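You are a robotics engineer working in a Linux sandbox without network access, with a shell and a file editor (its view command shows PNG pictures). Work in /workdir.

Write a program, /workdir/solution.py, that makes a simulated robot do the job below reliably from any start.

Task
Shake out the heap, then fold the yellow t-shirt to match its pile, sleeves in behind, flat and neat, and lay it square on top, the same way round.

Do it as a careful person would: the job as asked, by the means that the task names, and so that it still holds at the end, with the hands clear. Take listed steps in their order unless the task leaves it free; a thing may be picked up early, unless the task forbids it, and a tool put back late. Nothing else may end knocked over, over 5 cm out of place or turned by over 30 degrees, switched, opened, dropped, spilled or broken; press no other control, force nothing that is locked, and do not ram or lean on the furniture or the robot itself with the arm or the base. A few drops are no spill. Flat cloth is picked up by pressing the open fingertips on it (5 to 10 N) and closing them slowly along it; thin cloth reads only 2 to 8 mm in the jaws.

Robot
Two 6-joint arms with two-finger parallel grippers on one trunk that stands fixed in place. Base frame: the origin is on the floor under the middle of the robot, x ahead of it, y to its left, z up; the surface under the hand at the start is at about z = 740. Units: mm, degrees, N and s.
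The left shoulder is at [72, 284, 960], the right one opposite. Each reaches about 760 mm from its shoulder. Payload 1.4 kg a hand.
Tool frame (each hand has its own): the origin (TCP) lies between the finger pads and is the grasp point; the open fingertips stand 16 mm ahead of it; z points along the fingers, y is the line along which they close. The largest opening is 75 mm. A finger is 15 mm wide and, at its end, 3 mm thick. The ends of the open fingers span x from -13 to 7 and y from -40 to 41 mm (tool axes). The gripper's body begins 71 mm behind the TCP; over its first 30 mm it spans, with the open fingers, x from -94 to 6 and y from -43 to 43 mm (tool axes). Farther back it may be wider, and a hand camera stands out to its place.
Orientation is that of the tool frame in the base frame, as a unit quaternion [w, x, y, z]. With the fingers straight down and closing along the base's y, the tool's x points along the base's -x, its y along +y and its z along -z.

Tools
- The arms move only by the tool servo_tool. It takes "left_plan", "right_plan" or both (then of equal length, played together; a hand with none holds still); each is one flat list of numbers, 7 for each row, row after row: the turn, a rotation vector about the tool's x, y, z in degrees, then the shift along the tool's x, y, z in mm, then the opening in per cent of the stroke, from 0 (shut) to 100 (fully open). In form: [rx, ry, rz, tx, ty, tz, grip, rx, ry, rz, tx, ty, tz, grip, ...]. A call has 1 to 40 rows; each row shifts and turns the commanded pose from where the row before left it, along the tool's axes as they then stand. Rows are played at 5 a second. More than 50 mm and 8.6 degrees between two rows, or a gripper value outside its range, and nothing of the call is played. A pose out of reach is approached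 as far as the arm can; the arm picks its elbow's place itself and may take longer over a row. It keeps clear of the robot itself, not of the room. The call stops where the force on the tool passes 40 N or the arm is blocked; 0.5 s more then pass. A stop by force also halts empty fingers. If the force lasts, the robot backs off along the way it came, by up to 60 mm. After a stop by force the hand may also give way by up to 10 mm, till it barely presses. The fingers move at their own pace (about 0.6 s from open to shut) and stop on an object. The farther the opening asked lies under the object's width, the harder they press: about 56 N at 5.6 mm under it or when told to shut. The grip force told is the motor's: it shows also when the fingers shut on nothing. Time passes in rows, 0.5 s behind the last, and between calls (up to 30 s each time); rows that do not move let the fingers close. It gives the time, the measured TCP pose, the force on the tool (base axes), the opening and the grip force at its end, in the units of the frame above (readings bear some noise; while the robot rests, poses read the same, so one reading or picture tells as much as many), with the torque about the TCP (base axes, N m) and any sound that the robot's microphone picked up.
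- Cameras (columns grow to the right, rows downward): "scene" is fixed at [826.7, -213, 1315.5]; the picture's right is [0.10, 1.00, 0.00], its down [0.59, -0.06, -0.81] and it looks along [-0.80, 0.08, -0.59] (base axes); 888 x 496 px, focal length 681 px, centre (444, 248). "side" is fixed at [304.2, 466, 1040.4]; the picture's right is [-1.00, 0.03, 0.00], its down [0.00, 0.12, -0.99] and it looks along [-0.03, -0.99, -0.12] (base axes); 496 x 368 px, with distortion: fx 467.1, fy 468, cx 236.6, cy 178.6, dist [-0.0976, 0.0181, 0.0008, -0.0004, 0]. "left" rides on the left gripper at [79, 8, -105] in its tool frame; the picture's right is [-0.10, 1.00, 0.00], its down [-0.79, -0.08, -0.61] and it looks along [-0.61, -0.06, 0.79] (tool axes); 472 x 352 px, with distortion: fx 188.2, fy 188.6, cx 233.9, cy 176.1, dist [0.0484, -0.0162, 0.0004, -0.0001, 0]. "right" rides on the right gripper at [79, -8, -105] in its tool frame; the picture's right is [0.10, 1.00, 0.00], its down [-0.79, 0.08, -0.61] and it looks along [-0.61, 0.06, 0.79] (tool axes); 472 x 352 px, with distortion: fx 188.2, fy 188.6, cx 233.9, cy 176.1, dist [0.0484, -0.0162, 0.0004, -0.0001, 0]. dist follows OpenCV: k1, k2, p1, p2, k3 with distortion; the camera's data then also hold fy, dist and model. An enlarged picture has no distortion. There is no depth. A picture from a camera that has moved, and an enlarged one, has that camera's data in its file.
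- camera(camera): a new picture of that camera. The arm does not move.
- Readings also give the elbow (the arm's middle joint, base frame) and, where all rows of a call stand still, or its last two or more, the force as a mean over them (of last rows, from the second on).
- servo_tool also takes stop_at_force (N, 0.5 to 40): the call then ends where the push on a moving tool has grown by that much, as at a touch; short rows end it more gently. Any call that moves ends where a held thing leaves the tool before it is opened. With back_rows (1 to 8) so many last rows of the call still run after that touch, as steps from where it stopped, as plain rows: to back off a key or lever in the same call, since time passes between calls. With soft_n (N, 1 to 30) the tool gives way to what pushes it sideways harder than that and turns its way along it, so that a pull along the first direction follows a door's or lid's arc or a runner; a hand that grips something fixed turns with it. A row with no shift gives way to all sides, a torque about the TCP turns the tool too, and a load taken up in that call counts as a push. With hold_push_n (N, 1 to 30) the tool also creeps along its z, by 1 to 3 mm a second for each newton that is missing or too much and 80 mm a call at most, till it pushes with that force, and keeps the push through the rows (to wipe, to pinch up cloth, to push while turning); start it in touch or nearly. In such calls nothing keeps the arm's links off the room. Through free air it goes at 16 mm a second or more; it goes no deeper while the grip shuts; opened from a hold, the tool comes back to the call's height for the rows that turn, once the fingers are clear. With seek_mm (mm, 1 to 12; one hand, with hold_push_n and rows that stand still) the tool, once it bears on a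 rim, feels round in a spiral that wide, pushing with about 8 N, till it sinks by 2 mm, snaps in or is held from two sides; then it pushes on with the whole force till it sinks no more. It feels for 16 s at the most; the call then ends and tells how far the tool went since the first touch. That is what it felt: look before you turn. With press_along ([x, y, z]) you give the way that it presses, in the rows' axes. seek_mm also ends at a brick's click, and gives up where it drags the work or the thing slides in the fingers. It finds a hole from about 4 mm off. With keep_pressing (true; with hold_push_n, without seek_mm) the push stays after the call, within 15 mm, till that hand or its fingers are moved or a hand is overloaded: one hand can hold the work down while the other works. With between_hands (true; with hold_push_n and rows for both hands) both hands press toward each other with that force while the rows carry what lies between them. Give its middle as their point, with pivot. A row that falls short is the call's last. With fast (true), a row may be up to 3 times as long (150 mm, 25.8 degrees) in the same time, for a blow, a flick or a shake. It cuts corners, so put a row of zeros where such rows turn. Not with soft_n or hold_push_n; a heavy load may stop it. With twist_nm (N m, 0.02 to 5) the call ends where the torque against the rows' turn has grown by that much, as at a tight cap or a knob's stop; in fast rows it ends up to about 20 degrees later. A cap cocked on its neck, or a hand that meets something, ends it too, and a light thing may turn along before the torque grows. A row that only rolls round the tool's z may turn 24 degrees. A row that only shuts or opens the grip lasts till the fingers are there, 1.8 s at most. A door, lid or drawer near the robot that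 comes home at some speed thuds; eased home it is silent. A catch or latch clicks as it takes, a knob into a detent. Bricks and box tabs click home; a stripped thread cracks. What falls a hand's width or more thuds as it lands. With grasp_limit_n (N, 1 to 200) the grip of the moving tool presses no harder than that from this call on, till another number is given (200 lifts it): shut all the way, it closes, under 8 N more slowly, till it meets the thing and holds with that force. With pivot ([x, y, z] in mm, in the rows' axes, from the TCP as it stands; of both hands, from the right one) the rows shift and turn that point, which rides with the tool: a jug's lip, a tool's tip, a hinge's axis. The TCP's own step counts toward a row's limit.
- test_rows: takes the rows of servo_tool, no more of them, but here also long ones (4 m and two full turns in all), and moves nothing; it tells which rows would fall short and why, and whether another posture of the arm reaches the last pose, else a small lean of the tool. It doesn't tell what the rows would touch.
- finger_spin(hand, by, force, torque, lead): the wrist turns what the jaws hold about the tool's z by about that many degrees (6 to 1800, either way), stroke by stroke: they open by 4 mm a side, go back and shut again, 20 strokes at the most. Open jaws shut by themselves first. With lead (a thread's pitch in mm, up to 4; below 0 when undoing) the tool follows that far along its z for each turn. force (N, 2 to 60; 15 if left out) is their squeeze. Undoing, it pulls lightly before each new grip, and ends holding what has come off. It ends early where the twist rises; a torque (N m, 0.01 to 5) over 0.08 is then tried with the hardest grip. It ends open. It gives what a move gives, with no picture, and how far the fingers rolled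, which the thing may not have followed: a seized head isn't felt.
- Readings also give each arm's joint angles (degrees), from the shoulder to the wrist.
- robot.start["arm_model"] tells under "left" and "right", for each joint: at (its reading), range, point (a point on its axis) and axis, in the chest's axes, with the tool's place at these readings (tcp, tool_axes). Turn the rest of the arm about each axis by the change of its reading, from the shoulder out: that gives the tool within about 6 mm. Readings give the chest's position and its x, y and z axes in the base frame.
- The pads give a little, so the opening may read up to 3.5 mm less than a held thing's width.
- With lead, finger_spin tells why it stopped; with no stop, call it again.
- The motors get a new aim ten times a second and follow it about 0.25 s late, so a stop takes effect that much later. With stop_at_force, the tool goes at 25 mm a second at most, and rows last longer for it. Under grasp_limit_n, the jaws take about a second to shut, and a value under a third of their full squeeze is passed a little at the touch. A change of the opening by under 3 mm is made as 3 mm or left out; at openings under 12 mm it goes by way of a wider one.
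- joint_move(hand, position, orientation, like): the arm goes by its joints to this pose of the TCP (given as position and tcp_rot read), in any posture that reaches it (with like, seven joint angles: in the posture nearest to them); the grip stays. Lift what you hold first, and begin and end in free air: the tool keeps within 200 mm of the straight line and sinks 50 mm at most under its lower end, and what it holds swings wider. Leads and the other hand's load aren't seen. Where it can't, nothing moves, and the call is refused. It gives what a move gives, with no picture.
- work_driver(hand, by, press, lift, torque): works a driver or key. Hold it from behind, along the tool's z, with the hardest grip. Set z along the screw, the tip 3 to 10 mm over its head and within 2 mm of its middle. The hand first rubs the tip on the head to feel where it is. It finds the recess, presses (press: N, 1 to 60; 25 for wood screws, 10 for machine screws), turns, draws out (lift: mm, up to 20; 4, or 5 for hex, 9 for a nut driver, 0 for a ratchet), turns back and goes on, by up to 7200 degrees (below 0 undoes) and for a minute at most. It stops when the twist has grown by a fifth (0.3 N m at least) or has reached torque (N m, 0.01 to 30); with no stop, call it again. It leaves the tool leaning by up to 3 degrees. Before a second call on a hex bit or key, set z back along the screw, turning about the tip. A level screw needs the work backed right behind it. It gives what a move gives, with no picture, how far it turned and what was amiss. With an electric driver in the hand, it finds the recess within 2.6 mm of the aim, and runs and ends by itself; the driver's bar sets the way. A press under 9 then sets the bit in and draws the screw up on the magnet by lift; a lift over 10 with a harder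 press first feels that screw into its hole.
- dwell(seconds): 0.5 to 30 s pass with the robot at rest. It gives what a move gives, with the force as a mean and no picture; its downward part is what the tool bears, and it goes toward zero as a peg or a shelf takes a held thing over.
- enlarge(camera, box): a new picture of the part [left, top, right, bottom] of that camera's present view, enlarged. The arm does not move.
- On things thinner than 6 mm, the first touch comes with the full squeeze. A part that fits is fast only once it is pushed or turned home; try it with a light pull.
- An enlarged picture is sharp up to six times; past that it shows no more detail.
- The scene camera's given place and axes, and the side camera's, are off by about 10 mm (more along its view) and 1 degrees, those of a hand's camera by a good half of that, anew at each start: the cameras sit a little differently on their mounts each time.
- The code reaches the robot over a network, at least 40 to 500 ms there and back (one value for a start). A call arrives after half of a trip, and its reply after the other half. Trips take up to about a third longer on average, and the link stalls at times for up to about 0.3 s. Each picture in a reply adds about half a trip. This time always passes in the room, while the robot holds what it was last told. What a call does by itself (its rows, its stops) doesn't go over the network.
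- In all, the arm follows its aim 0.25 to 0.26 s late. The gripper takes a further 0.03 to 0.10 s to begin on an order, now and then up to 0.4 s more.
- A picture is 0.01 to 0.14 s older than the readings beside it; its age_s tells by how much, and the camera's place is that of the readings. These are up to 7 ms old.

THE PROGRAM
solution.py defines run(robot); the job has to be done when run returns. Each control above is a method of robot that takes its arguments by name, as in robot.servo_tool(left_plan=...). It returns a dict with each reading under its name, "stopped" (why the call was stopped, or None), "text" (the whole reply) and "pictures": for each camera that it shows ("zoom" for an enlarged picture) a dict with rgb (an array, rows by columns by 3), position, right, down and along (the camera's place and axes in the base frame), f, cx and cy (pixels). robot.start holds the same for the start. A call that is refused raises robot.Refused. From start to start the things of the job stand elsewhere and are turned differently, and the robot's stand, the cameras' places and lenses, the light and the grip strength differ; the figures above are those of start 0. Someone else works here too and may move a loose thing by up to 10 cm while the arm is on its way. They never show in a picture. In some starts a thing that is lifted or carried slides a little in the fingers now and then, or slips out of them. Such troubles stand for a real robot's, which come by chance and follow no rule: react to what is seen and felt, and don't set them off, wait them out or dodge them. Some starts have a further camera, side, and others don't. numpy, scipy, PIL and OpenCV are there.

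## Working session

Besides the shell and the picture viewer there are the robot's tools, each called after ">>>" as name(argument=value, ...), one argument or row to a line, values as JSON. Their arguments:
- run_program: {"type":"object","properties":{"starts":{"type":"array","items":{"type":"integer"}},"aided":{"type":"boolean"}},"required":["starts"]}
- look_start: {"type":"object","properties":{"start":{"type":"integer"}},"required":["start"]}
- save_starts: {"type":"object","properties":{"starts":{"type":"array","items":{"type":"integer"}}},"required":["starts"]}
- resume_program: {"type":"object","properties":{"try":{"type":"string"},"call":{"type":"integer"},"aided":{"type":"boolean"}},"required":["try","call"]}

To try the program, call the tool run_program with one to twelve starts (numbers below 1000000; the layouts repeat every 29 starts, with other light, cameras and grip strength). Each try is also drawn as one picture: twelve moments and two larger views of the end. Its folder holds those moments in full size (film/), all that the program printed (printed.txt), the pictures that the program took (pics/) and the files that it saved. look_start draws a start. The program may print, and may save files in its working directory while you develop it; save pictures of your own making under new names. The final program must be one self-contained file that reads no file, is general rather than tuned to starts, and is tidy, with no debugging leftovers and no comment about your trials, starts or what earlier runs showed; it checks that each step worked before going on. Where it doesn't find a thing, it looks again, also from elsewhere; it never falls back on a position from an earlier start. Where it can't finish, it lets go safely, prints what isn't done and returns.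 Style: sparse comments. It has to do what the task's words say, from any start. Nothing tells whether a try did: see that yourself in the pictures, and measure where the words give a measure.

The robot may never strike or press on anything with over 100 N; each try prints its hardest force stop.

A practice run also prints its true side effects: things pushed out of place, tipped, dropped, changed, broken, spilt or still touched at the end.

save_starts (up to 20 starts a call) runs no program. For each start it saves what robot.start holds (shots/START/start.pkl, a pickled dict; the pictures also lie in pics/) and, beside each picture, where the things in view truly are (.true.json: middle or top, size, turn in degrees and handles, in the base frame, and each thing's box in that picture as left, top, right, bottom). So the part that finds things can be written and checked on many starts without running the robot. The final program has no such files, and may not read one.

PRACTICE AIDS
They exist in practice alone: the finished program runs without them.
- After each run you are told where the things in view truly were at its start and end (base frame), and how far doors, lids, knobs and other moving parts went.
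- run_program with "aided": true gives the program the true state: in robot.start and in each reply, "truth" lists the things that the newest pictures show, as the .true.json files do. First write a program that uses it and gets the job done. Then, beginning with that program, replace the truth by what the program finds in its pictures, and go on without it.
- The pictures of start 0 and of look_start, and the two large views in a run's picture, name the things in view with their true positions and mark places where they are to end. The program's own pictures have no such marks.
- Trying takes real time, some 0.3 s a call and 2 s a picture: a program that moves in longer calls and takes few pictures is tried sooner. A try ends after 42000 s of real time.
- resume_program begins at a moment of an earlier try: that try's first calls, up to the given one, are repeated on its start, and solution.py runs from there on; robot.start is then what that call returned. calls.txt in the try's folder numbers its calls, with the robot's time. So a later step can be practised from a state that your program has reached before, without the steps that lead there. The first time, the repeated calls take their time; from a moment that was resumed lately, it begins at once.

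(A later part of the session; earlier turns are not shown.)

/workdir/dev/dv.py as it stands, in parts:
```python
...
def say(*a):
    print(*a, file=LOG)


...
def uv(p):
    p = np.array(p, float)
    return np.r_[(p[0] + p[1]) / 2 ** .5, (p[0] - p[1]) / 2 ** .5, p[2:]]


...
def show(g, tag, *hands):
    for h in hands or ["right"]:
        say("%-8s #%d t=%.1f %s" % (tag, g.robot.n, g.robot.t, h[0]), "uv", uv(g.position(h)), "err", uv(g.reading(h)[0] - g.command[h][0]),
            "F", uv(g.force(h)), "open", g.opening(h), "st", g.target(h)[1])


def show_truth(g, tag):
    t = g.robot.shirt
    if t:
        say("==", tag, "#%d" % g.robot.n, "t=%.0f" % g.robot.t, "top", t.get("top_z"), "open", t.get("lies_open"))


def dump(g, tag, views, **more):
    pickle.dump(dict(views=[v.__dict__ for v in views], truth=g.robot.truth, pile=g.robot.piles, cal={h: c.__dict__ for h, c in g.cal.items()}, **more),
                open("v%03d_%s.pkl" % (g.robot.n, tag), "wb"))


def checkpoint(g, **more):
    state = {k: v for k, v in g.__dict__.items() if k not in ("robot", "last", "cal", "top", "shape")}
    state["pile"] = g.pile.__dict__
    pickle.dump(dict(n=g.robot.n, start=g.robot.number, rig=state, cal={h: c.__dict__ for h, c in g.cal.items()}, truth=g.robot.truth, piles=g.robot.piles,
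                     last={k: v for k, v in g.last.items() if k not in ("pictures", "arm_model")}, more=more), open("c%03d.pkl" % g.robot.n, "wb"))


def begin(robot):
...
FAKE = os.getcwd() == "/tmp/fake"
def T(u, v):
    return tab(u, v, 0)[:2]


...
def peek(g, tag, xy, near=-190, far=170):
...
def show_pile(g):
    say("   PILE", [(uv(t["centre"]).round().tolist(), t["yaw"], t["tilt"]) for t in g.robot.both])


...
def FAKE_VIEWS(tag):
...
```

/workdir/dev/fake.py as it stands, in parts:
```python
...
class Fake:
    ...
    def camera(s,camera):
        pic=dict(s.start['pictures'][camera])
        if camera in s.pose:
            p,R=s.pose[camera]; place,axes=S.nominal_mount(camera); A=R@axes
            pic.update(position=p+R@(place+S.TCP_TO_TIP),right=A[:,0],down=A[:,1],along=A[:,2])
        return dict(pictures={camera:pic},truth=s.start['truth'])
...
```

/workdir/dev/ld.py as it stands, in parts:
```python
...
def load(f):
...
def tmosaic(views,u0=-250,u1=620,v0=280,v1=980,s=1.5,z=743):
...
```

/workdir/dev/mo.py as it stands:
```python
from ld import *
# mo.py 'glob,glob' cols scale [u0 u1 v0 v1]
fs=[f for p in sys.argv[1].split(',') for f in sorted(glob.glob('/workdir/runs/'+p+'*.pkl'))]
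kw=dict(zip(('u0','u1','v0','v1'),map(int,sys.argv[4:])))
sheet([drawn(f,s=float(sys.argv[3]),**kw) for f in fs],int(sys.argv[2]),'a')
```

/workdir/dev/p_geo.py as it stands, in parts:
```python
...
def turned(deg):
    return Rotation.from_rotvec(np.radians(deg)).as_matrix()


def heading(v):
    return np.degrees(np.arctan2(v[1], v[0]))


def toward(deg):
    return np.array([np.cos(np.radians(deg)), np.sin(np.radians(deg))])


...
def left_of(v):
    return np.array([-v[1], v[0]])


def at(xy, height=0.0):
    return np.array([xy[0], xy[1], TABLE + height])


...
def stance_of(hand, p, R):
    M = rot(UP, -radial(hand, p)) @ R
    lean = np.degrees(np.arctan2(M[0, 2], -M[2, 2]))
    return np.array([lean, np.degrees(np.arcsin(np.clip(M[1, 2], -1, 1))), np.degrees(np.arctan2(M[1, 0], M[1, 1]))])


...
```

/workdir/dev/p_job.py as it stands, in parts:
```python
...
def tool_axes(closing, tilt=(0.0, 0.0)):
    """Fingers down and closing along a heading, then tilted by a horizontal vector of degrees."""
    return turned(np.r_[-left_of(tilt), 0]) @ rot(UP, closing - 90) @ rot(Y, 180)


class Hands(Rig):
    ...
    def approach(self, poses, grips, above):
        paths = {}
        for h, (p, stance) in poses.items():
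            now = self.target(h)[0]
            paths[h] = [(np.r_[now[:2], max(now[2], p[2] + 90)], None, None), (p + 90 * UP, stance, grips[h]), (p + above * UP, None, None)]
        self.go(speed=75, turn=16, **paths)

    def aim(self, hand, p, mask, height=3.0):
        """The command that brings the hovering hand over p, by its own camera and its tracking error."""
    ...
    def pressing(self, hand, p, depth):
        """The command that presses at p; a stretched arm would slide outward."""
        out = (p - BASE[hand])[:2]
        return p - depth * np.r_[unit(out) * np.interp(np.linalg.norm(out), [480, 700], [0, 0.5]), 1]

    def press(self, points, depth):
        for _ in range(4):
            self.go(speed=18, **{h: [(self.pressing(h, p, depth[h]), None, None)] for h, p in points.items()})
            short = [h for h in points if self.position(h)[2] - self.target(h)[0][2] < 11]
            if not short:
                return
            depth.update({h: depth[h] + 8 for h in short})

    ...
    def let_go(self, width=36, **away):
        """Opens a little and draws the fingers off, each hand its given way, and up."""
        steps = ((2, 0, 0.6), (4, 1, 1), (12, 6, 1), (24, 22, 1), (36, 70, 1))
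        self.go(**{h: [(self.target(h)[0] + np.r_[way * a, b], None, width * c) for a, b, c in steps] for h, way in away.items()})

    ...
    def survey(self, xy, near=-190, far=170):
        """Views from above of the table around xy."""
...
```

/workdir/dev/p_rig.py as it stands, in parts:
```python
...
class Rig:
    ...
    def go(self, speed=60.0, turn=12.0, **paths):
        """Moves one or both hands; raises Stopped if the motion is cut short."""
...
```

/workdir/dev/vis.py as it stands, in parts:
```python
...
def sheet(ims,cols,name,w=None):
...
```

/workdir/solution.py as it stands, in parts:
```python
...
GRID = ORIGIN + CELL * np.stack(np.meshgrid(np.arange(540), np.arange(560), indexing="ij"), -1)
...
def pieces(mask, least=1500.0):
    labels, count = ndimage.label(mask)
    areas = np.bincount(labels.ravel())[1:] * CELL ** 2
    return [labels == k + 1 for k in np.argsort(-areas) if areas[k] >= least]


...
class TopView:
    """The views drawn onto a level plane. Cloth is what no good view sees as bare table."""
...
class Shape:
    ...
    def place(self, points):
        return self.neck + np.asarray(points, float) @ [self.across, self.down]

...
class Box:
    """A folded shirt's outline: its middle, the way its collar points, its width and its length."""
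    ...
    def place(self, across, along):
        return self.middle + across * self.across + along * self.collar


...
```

>>> resume_program(
  try="025_start3",
  call=138,
  aided=true,
)

```text
start 3: the program ran to its end; ended at 187 s after 17 calls; force stops 0; side effects: none; picture: runs/027_start3/film.png
truly, at the start (base frame, mm): yellow t-shirt middle [398.0, -245.0, 773.0], its own corners (two of the hem, then the upper outer ends) [[473.0, -299.0, 750.0], [434.0, -225.0, 741.0], [389.0, -142.0, 745.0], [367.0, -335.0, 741.0]], the middle of its top edge [311.0, -214.0, 745.0], 21% lying open; steel pot middle [198.0, -467.0, 768.0], turned 135.0 degrees; door middle [475.0, 546.0, 999.0], turned to 0.0 degrees (shut 0.0, open 100.0); brass sieve middle [136.0, -508.0, 764.0], turned 135.0 degrees; door lever middle [679.0, 342.0, 1021.0], turned to -0.0 degrees (shut 0.0, open 40.0); splash ring middle [98.0, -567.0, 747.0], turned 135.0 degrees; washer lid middle [19.0, -589.0, 750.0], turned 135.0 degrees; wooden caddy middle [251.0, -675.0, 756.0], turned -135.0 degrees
truly, at the end (base frame, mm): yellow t-shirt middle [539.0, -261.0, 753.0], its own corners (two of the hem, then the upper outer ends) [[679.0, -233.0, 752.0], [555.0, -131.0, 748.0], [536.0, -240.0, 760.0], [541.0, -291.0, 758.0]], the middle of its top edge [602.0, -199.0, 742.0], 30% lying open; door middle [475.0, 546.0, 999.0], turned to 0.0 degrees (shut 0.0, open 100.0); door lever middle [679.0, 342.0, 1021.0], turned to -0.0 degrees (shut 0.0, open 40.0); folded yellow t-shirt middle [746.0, -26.0, 770.0], turned -132.0 degrees; folded yellow t-shirt middle [744.0, -19.0, 750.0], turned -134.0 degrees
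truly, parts that move: door turns from 0 (shut) to 100 (open) degrees: 0 at the start, 0 to 0 on the way, 0 at the end; door lever turns from 0 (shut) to 40 (open) degrees: -0 at the start, -0 to -0 on the way, -0 at the end
```

```bash
cd /workdir/dev; cut -c1-170 ../runs/027_start3/log.txt; python3 mo.py '027_start3/v' 2 0.9 -120 420 380 740; python3 -c "
from PIL import Image
a=Image.open('/workdir/v/a.jpg'); im=Image.open('../runs/027_start3/film.png').crop((0,620,640,980))
o=Image.new('RGB',(a.width,a.height+360)); o.paste(a,(0,0)); o.paste(im,(0,a.height)); o.save('/workdir/v/a.jpg')"
```

```text
== strip #142 t=169 top 773.0 open 0.59
[ 95. 553.] [202. 381.] 36.86989974975586
    aim left [ -2. -18.] 0.92 [ 2. -4.  4.]
    aim right [ 4. -0.] 0.96 [1. 0. 1.]
pressed  #146 t=173.6 l uv [-74. 462. 755.] err [-4. 16. 33.] F [0. 1. 2.] open 36.3 st [52. -3.  2.]
pressed  #146 t=173.6 r uv [-97. 618. 746.] err [ 0.  0. 16.] F [-1. -1.  8.] open 35.9 st [  0.  -0. -26.]
pinched  #147 t=175.2 l uv [-68. 465. 760.] err [-7. -2.  2.] F [ 0. -0.  1.] open 3.3 st [53. -3.  2.]
pinched  #147 t=175.2 r uv [-86. 609. 749.] err [-1.  2. -3.] F [-0.  2. -0.] open 3.7 st [  0.  -0. -26.]
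halved   #148 t=179.0 l uv [272. 519. 771.] err [-3.  6. 13.] F [ 0. -1. -0.] open 3.0 st [45.  0. 20.]
halved   #148 t=179.0 r uv [257. 661. 770.] err [ 2.  3. 11.] F [-0.  0.  0.] open 3.7 st [23. -0.  7.]
== half #155 t=187 top 778.0 open 0.3
```

View /workdir/v/a.jpg

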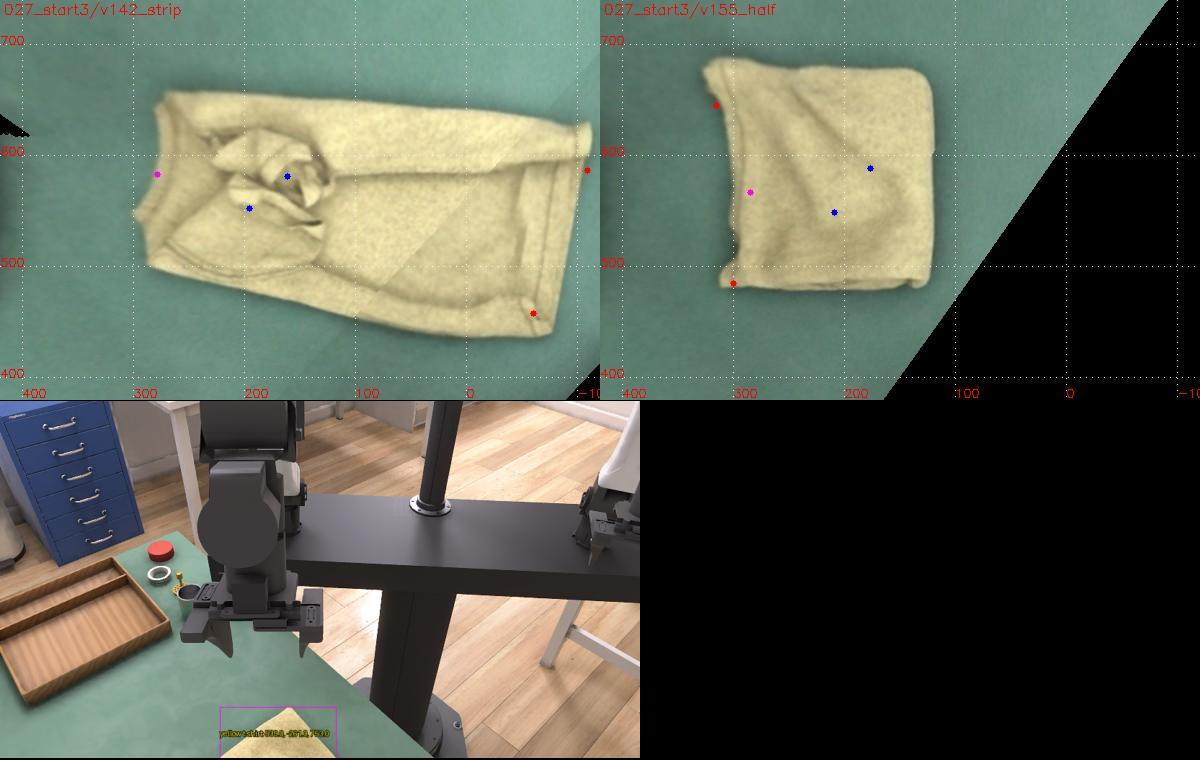

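```bash
cd /workdir/dev && echo '{"heap":"010_start3/v043_cal.pkl","flat":"024_start3/v095_lay2.pkl","strip":"025_start3/v138_strip.pkl","half":"027_start3/v155_half.pkl","default":"022_start0/v151_laid.pkl"}' > fakeviews.json
cat > e28.py <<'E'


def edge_axes(collar, finger, lean, dip):
    """Fingers leaning along the fold edge, closing across it; dip turns them toward the collar."""
    R = tool_axes(heading(left_of(finger)), finger * lean)
    return turned(np.r_[-left_of(collar), 0] * dip) @ R


def run(robot):
    g, _ = begin(robot)
    views = g.survey(g.pile.middle, -60, 100)
    dump(g, "pile", views)
    views = peek(g, "half", g.middle, -120, 100)
    if FAKE:
        views = FAKE_VIEWS("half")
    top = TopView(views, g.colour, 14)
    mask = min(pieces(top.cloth, 8000), key=lambda m: np.linalg.norm(GRID[m].mean(0) - g.middle))
    pack = Box(mask, g.along)
    say("pack", uv(pack.middle), pack.size, heading(pack.collar))
    finger = -left_of(pack.collar)
    xy = pack.place(0, -pack.size[1] / 2 + 6)
    R = edge_axes(pack.collar, finger, 50, 15)
    p = at(xy, 11)
    g.approach({"right": (p, stance_of("right", p, R))}, {"right": 54}, 40)
    p = g.aim("right", p, mask, 14)
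    depth = {"right": 12}
    g.press({"right": p}, depth)
    show(g, "pressed")
    inward = np.r_[pack.collar * 14, 0]
    g.go(right=[(g.pressing("right", p + inward * k, depth["right"] * (1 - 0.5 * k) + s), None, 54 * max(0, 1 - 1.2 * k)) for k, s in ((0.35, 0), (0.7, 2), (1, 0), (1, 3))])
    show(g, "shut")
    path = [(at(xy + pack.collar * a, h), 0) for a, h in ((25, 45), (70, 130), (130, 200), (165, 260))]
    g.go(speed=35, right=[(q, stance_of("right", q, edge_axes(pack.collar, finger, 50, d)), None) for q, d in path])
    show(g, "hung")
    g.robot.camera(camera="scene")
    g.robot.camera(camera="right")
    checkpoint(g)
    t = g.robot.piles
    middle, collar = np.array(t["centre"][:2]) + T(5, 2), toward(t["yaw"] + 90)
    finger = left_of(collar)
    row = lambda a, h, dip: (lambda q: (q, stance_of("right", q, edge_axes(collar, finger, 55, dip)), None))(at(middle + collar * a, 41 + h))
    g.go(speed=30, turn=8, right=[row(115, 225, 0)])
    g.go(right=[(None, None, None, 4)])
    show(g, "over")
    say("want", uv(middle + collar * 115))
    g.go(speed=25, right=[row(105, 160, 0), row(30, 85, 5), row(-50, 28, 20), row(-82, 14, 30)])
    show(g, "laid")
    say("want", uv(middle - collar * 82))
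    checkpoint(g)
    g.let_go(right=-collar)
    views = g.survey(g.pile.middle, -60, 100)
    dump(g, "piled", views)
    show_truth(g, "piled")
    show_pile(g)
    checkpoint(g)
E
python3 mk.py e28.py ../runs/027_start3/c155.pkl && python3 fake.py 3 2>&1 | tail -4 | cut -c1-200; cut -c1-150 /tmp/fake/log.txt | grep -v 'stretch\|aim'
```

```text
unreachable right [ 509.9 -114.9 1017.4] (array([21.7, 53. , 13.8, 92.4,  1.1,  2.5]), np.float64(-1.579365550556986))
unreachable right [ 509.9 -114.9 1017.4] (array([21.7, 53. , 13.8, 92.4,  1.1,  2.5]), np.float64(-1.579365550556986))
unreachable right [ 509.9 -114.9 1017.4] (array([21.7, 53. , 13.8, 92.4,  1.1,  2.5]), np.float64(-1.579365550556986))
start 3 time 213.40000000000003
== half #163 t=192 top 778.0 open 0.3
pack [214.1 577.7] [196.6 190.7] 45.0
pressed  #169 t=197.0 r uv [125.6 577.7 720.1] err [ 6.5 -1.2  5.1] F [ 0.   0.  33.2] open 40.5 st [ 44.6 -23.1  39.1]
shut     #170 t=198.4 r uv [139.5 577.8 731.2] err [ 6.4 -1.1  5.3] F [ 0.   0.  22.1] open 3 st [ 44.6 -23.1  39.1]
hung     #171 t=201.0 r uv [ 293.3  577.7 1006.8] err [3.5 0.1 6.8] F [0. 0. 0.] open 3 st [ 37.4 -38.8  42.4]
over     #175 t=205.8 r uv [ 501.9  646.1 1013.7] err [3.  1.7 9.1] F [0. 0. 0.] open 3 st [ 98.7  25.1 -19.2]
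want [519.7 656.5]
laid     #176 t=209.0 r uv [522.7 461.3 804.3] err [6.6 1.8 9.2] F [0. 0. 0.] open 3 st [ 60.2  -1.4 -34.4]
want [516.2 459.5]
== piled #181 t=213 top 778.0 open 0.3
   PILE [([513.0, 540.0, 750.0], -134.0, 0)]
```

```bash
cd /workdir/dev && python3 - <<'E'
s=open('e28.py').read()
s=s.replace('''    t = g.robot.piles
    middle, collar = np.array(t["centre"][:2]) + T(5, 2), toward(t["yaw"] + 90)
''','''    middle, collar = T(250, 600), g.into
''').replace("41 + h","h").replace('''    views = g.survey(g.pile.middle, -60, 100)
    dump(g, "piled", views)
    show_truth(g, "piled")
    show_pile(g)
    checkpoint(g)
''','''    peek(g, "flipped", middle, -120, 100)
''')
open('e28.py','w').write(s)
E
python3 mk.py e28.py ../runs/027_start3/c155.pkl && python3 fake.py 3 2>&1 | tail -4 | cut -c1-200; cut -c1-150 /tmp/fake/log.txt | grep 'over\|laid'
```

```text
unreachable right [ 510. -115. 1017.] (array([22., 53., 14., 92.,  1.,  3.]), np.float64(-1.5793655505568722))
unreachable right [ 510. -115. 1017.] (array([22., 53., 14., 92.,  1.,  3.]), np.float64(-1.5793655505568722))
unreachable right [ 510. -115. 1017.] (array([22., 53., 14., 92.,  1.,  3.]), np.float64(-1.5793655505568722))
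start 3 time 214.80000000000004
over     #175 t=205.8 r uv [252.6 715.  971.7] err [ 2.9 -0.2  6.5] F [0. 0. 0.] open 3 st [ 47.   37.1 -32. ]
laid     #176 t=209.2 r uv [256.9 517.7 760.5] err [ 6.6 -0.2  6.5] F [0. 0. 0.] open 3 st [ 58.1  10.9 -41.5]
```

>>> resume_program(
  try="027_start3",
  call=155,
  aided=true,
)

```text
start 3: the program ran to its end; ended at 217 s after 25 calls; force stops 0; side effects: none; picture: runs/028_start3/film.png
truly, at the start (base frame, mm): yellow t-shirt middle [398.0, -245.0, 773.0], its own corners (two of the hem, then the upper outer ends) [[473.0, -299.0, 750.0], [434.0, -225.0, 741.0], [389.0, -142.0, 745.0], [367.0, -335.0, 741.0]], the middle of its top edge [311.0, -214.0, 745.0], 21% lying open; steel pot middle [198.0, -467.0, 768.0], turned 135.0 degrees; door middle [475.0, 546.0, 999.0], turned to 0.0 degrees (shut 0.0, open 100.0); brass sieve middle [136.0, -508.0, 764.0], turned 135.0 degrees; door lever middle [679.0, 342.0, 1021.0], turned to -0.0 degrees (shut 0.0, open 40.0); splash ring middle [98.0, -567.0, 747.0], turned 135.0 degrees; washer lid middle [19.0, -589.0, 750.0], turned 135.0 degrees; wooden caddy middle [251.0, -675.0, 756.0], turned -135.0 degrees
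truly, at the end (base frame, mm): yellow t-shirt middle [588.0, -249.0, 763.0], its own corners (two of the hem, then the upper outer ends) [[641.0, -231.0, 742.0], [585.0, -304.0, 742.0], [572.0, -256.0, 759.0], [701.0, -256.0, 741.0]], the middle of its top edge [629.0, -277.0, 749.0], 26% lying open; door middle [475.0, 546.0, 999.0], turned to 0.0 degrees (shut 0.0, open 100.0); folded yellow t-shirt middle [746.0, -26.0, 770.0], turned -132.0 degrees; door lever middle [679.0, 342.0, 1021.0], turned to -0.0 degrees (shut 0.0, open 40.0); folded yellow t-shirt middle [744.0, -19.0, 750.0], turned -134.0 degrees
truly, parts that move: door turns from 0 (shut) to 100 (open) degrees: 0 at the start, 0 to 0 on the way, 0 at the end; door lever turns from 0 (shut) to 40 (open) degrees: -0 at the start, -0 to -0 on the way, -0 at the end
```

```bash
cd /workdir/dev && cut -c1-170 ../runs/028_start3/log.txt; cat > two.py <<'E'
import sys,glob
from PIL import Image
a=Image.open('/workdir/v/a.jpg')
fs=sorted(glob.glob('/workdir/runs/%s/pics/*.png'%sys.argv[1]))
ims=[a]
for k in sys.argv[2:]:
    im=Image.open([f for f in fs if k in f][0] if not k.lstrip('-').isdigit() else fs[int(k)]).convert('RGB'); ims.append(im.resize((im.width*a.height//im.height,a.height)))
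o=Image.new('RGB',(sum(i.width for i in ims),a.height)); x=0
for i in ims: o.paste(i,(x,0)); x+=i.width
o.save('/workdir/v/a.jpg')
E
ls ../runs/028_start3/pics | grep png | tr '\n' ' '; python3 mo.py '028_start3/v*flipped' 1 0.9 100 420 440 760; python3 two.py 028_start3 scene -3
```

```text
== half #163 t=193 top 778.0 open 0.3
pack [213. 579.] [197. 188.] 45.0
    aim right [-0.  2.] 0.98 [8. 4. 9.]
pressed  #167 t=197.4 r uv [123. 577. 749.] err [ 5.  2. 17.] F [-3. -8. 11.] open 40.7 st [ 45. -23.  39.]
shut     #168 t=198.8 r uv [135. 581. 748.] err [ 3.  6. 10.] F [-2. -2.  3.] open 3.3 st [ 45. -23.  39.]
hung     #169 t=201.5 r uv [ 289.  579. 1000.] err [-1.  0.  0.] F [2. 2. 0.] open 3.3 st [ 38. -39.  42.]
over     #173 t=207.0 r uv [249. 716. 966.] err [-1.  0.  0.] F [-0. -2. -0.] open 3.3 st [ 47.  37. -32.]
want [250. 715.]
laid     #174 t=210.4 r uv [252. 522. 760.] err [2. 3. 6.] F [ 0. -0.  0.] open 3.3 st [ 58.  11. -42.]
want [250. 518.]
== flipped #180 t=216 top 802.0 open 0.26
187_right.png 189_right.png 191_right.png 193_right.png 195_right.png 197_right.png 203_scene.png 204_right.png 212_right.png 214_right.png 
```

View /workdir/v/a.jpg

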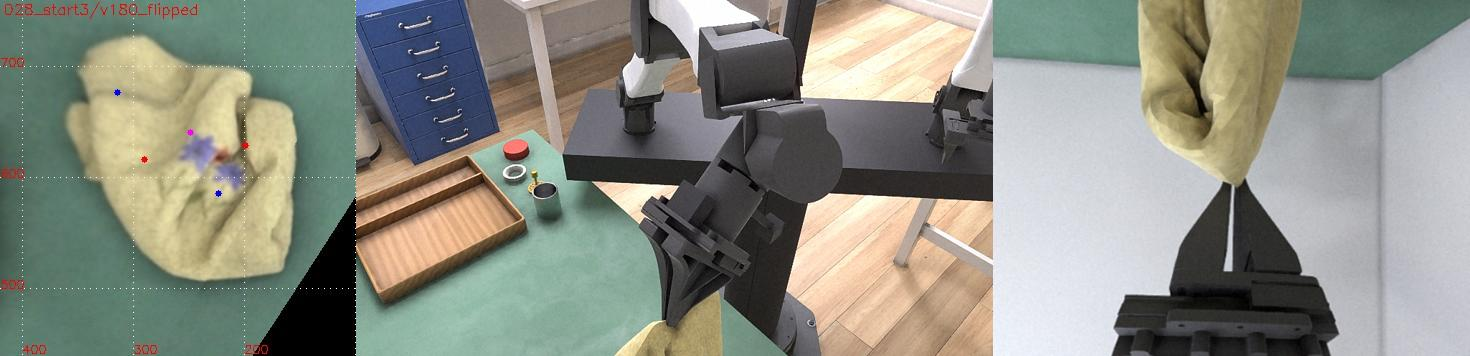

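```bash
cd /workdir/dev && awk '/^def run\(robot\)/{p=1} p' ../runs/020_start0/solution.py; cut -c1-170 ../runs/020_start0/log.txt; python3 - <<'E'
from ld import *
d=load(glob.glob('/workdir/runs/028_start3/v*pile.pkl')[0])
V=d['views']
ims=[cv2.resize(v.rgb[20:230,110:360],None,fx=2,fy=2,interpolation=cv2.INTER_CUBIC) for v in V]
im,pt=tmosaic(V,370,660,400,715,.75,781)
sheet(ims+[im[:420]],3,'a')
print([uv(v.p) for v in V], d['pile'])
E
```

```text
def run(robot):
    g, _ = begin(robot)
    d = T(0, 1)
    def now():
        g.view("right")
        show_pile(g)
        c = np.array(g.robot.piles["centre"][:2]) + T(-11, 2)
        return c, toward(radial("right", c))
    def pose(xy, h, lean, roll, opening, grip=None):
        R = rot(UP, heading(out)) @ rot(Y, 180 - lean) @ rot(UP, roll)
        p = at(xy, h) - R @ [-3, opening / 2 * np.sign(R[2, 1]), TIP]
        return p, stance_of("right", p, R), opening / .75 if grip is None else grip
    def trial(a, *how):
        g.go(right=[pose(a, 110, *how), pose(a, 48, *how)])
        for h in (22, -5):
            b = a - out * (35 - h) * 0.5
            g.go(speed=16, right=[pose(b, h, *how)])
            show(g, "press %d" % h)
        g.view("right")
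        g.go(speed=12, right=[pose(b - out * 25, h, *how)])
        show(g, "slid")
        p = g.position("right")
        g.go(right=[(p + UP * 10, None, None), (p + UP * 60, None, None)])
    g.go(right=[(tab(300, 560, 920), (30, 0, 0), 100)])
    c, out = now()
    edge = min(94 / abs(out @ left_of(d)), 104 / abs(out @ d))
    trial(c - out * (edge - 17), 35, 90, 32)
    c, out = now()
    corner = c + T(-94 + 25, -104 + 25)
    sign = 1 if axes_of("right", c, (45, 0, 35))[2, 1] * (axes_of("right", c, (45, 0, 35))[:2, 1] @ left_of(out)) < 0 else -1
    trial(corner, 42, 30 * sign, 60)
    c, out = now()
    a = c - out * (edge - 28)
    g.go(right=[pose(a, 110, 55, 90, 60), pose(a, 47, 55, 90, 60)])
    g.go(speed=16, right=[pose(a, 30, 55, 90, 60)])
    show(g, "scoop")
    p, st = g.target("right")
    g.go(right=[(p + UP * 2, None, 60), (p, None, 40), (p + UP * 2, None, 20), (p, None, 0)])
    show(g, "shut")
    g.view("right")
    g.go(speed=12, right=[(p - np.r_[out * 40, -10], None, 0)])
    show(g, "slid")
    g.go(right=[(None, None, 80), (p - np.r_[out * 60, -80], None, 80)])
    now()
   PILE [([471.0, 641.0, 770.0], -136.0, 0), ([476.0, 634.0, 750.0], -138.0, 0)]
press 22  #189 t=251.6 r uv [364.2 580.  782.3] err [ 6.4  3.7 17.2] F [-0.3  0.7  1.4] open 32.4 st [35.  -0.2 90.2]
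press -5  #190 t=252.6 r uv [369.1 581.1 773.5] err [21.6 11.  37. ] F [1.  1.3 3.5] open 32.4 st [35.  -0.2 90.2]
slid      #192 t=254.2 r uv [352.7 570.1 772.2] err [26.2 12.9 36.2] F [2.3 0.8 3.1] open 32.7 st [35.  -0.2 90.2]
   PILE [([464.0, 635.0, 770.0], -136.0, 0), ([469.0, 629.0, 750.0], -139.0, 0)]
press 22  #196 t=259.4 r uv [379.5 525.6 782.5] err [ 8.2  4.1 21.4] F [0.3 0.  2.6] open 59.7 st [ 41.8  -3.6 -26.1]
press -5  #197 t=260.5 r uv [385.5 528.4 775.4] err [24.7 13.6 42.9] F [1.1 0.6 3.6] open 59.7 st [ 41.8  -3.6 -26. ]
slid      #199 t=262.0 r uv [358.9 517.5 764.5] err [19.7 16.  31.6] F [-1.   1.3  5.4] open 59.4 st [ 41.8  -3.8 -25.8]
   PILE [([455.0, 644.0, 770.0], -143.0, 0), ([473.0, 631.0, 750.0], -139.0, 0)]
scoop     #203 t=267.2 r uv [351.8 583.3 772.5] err [ 1.1  0.  18.3] F [-2.  -0.7  2.7] open 59.7 st [55.  -0.2 90.2]
shut      #204 t=268.7 r uv [361.4 592.1 784.4] err [ 9.5  7.9 31.3] F [-1.8 -0.8  2.7] open 12.0 st [54.9 -0.2 90.2]
slid      #206 t=270.4 r uv [330.8 572.2 788.6] err [12.4  9.4 25.7] F [0.4 1.6 1.1] open 11.4 st [54.9 -0.2 90.2]
   PILE [([432.0, 626.0, 771.0], -142.0, 0), ([450.0, 608.0, 750.0], -140.0, 0)]
[array([ 171.2,  412.4, 1080.1]), array([ 171.2,  412.4, 1080.1])] {'name': 'folded yellow t-shirt', 'centre': [746.0, -26.0, 770.0], 'size': [180.0, 199.0, 20.0], 'yaw': -132.0, 'tilt': 0, 'foot_top_z': [760.0, 781.0]}
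```

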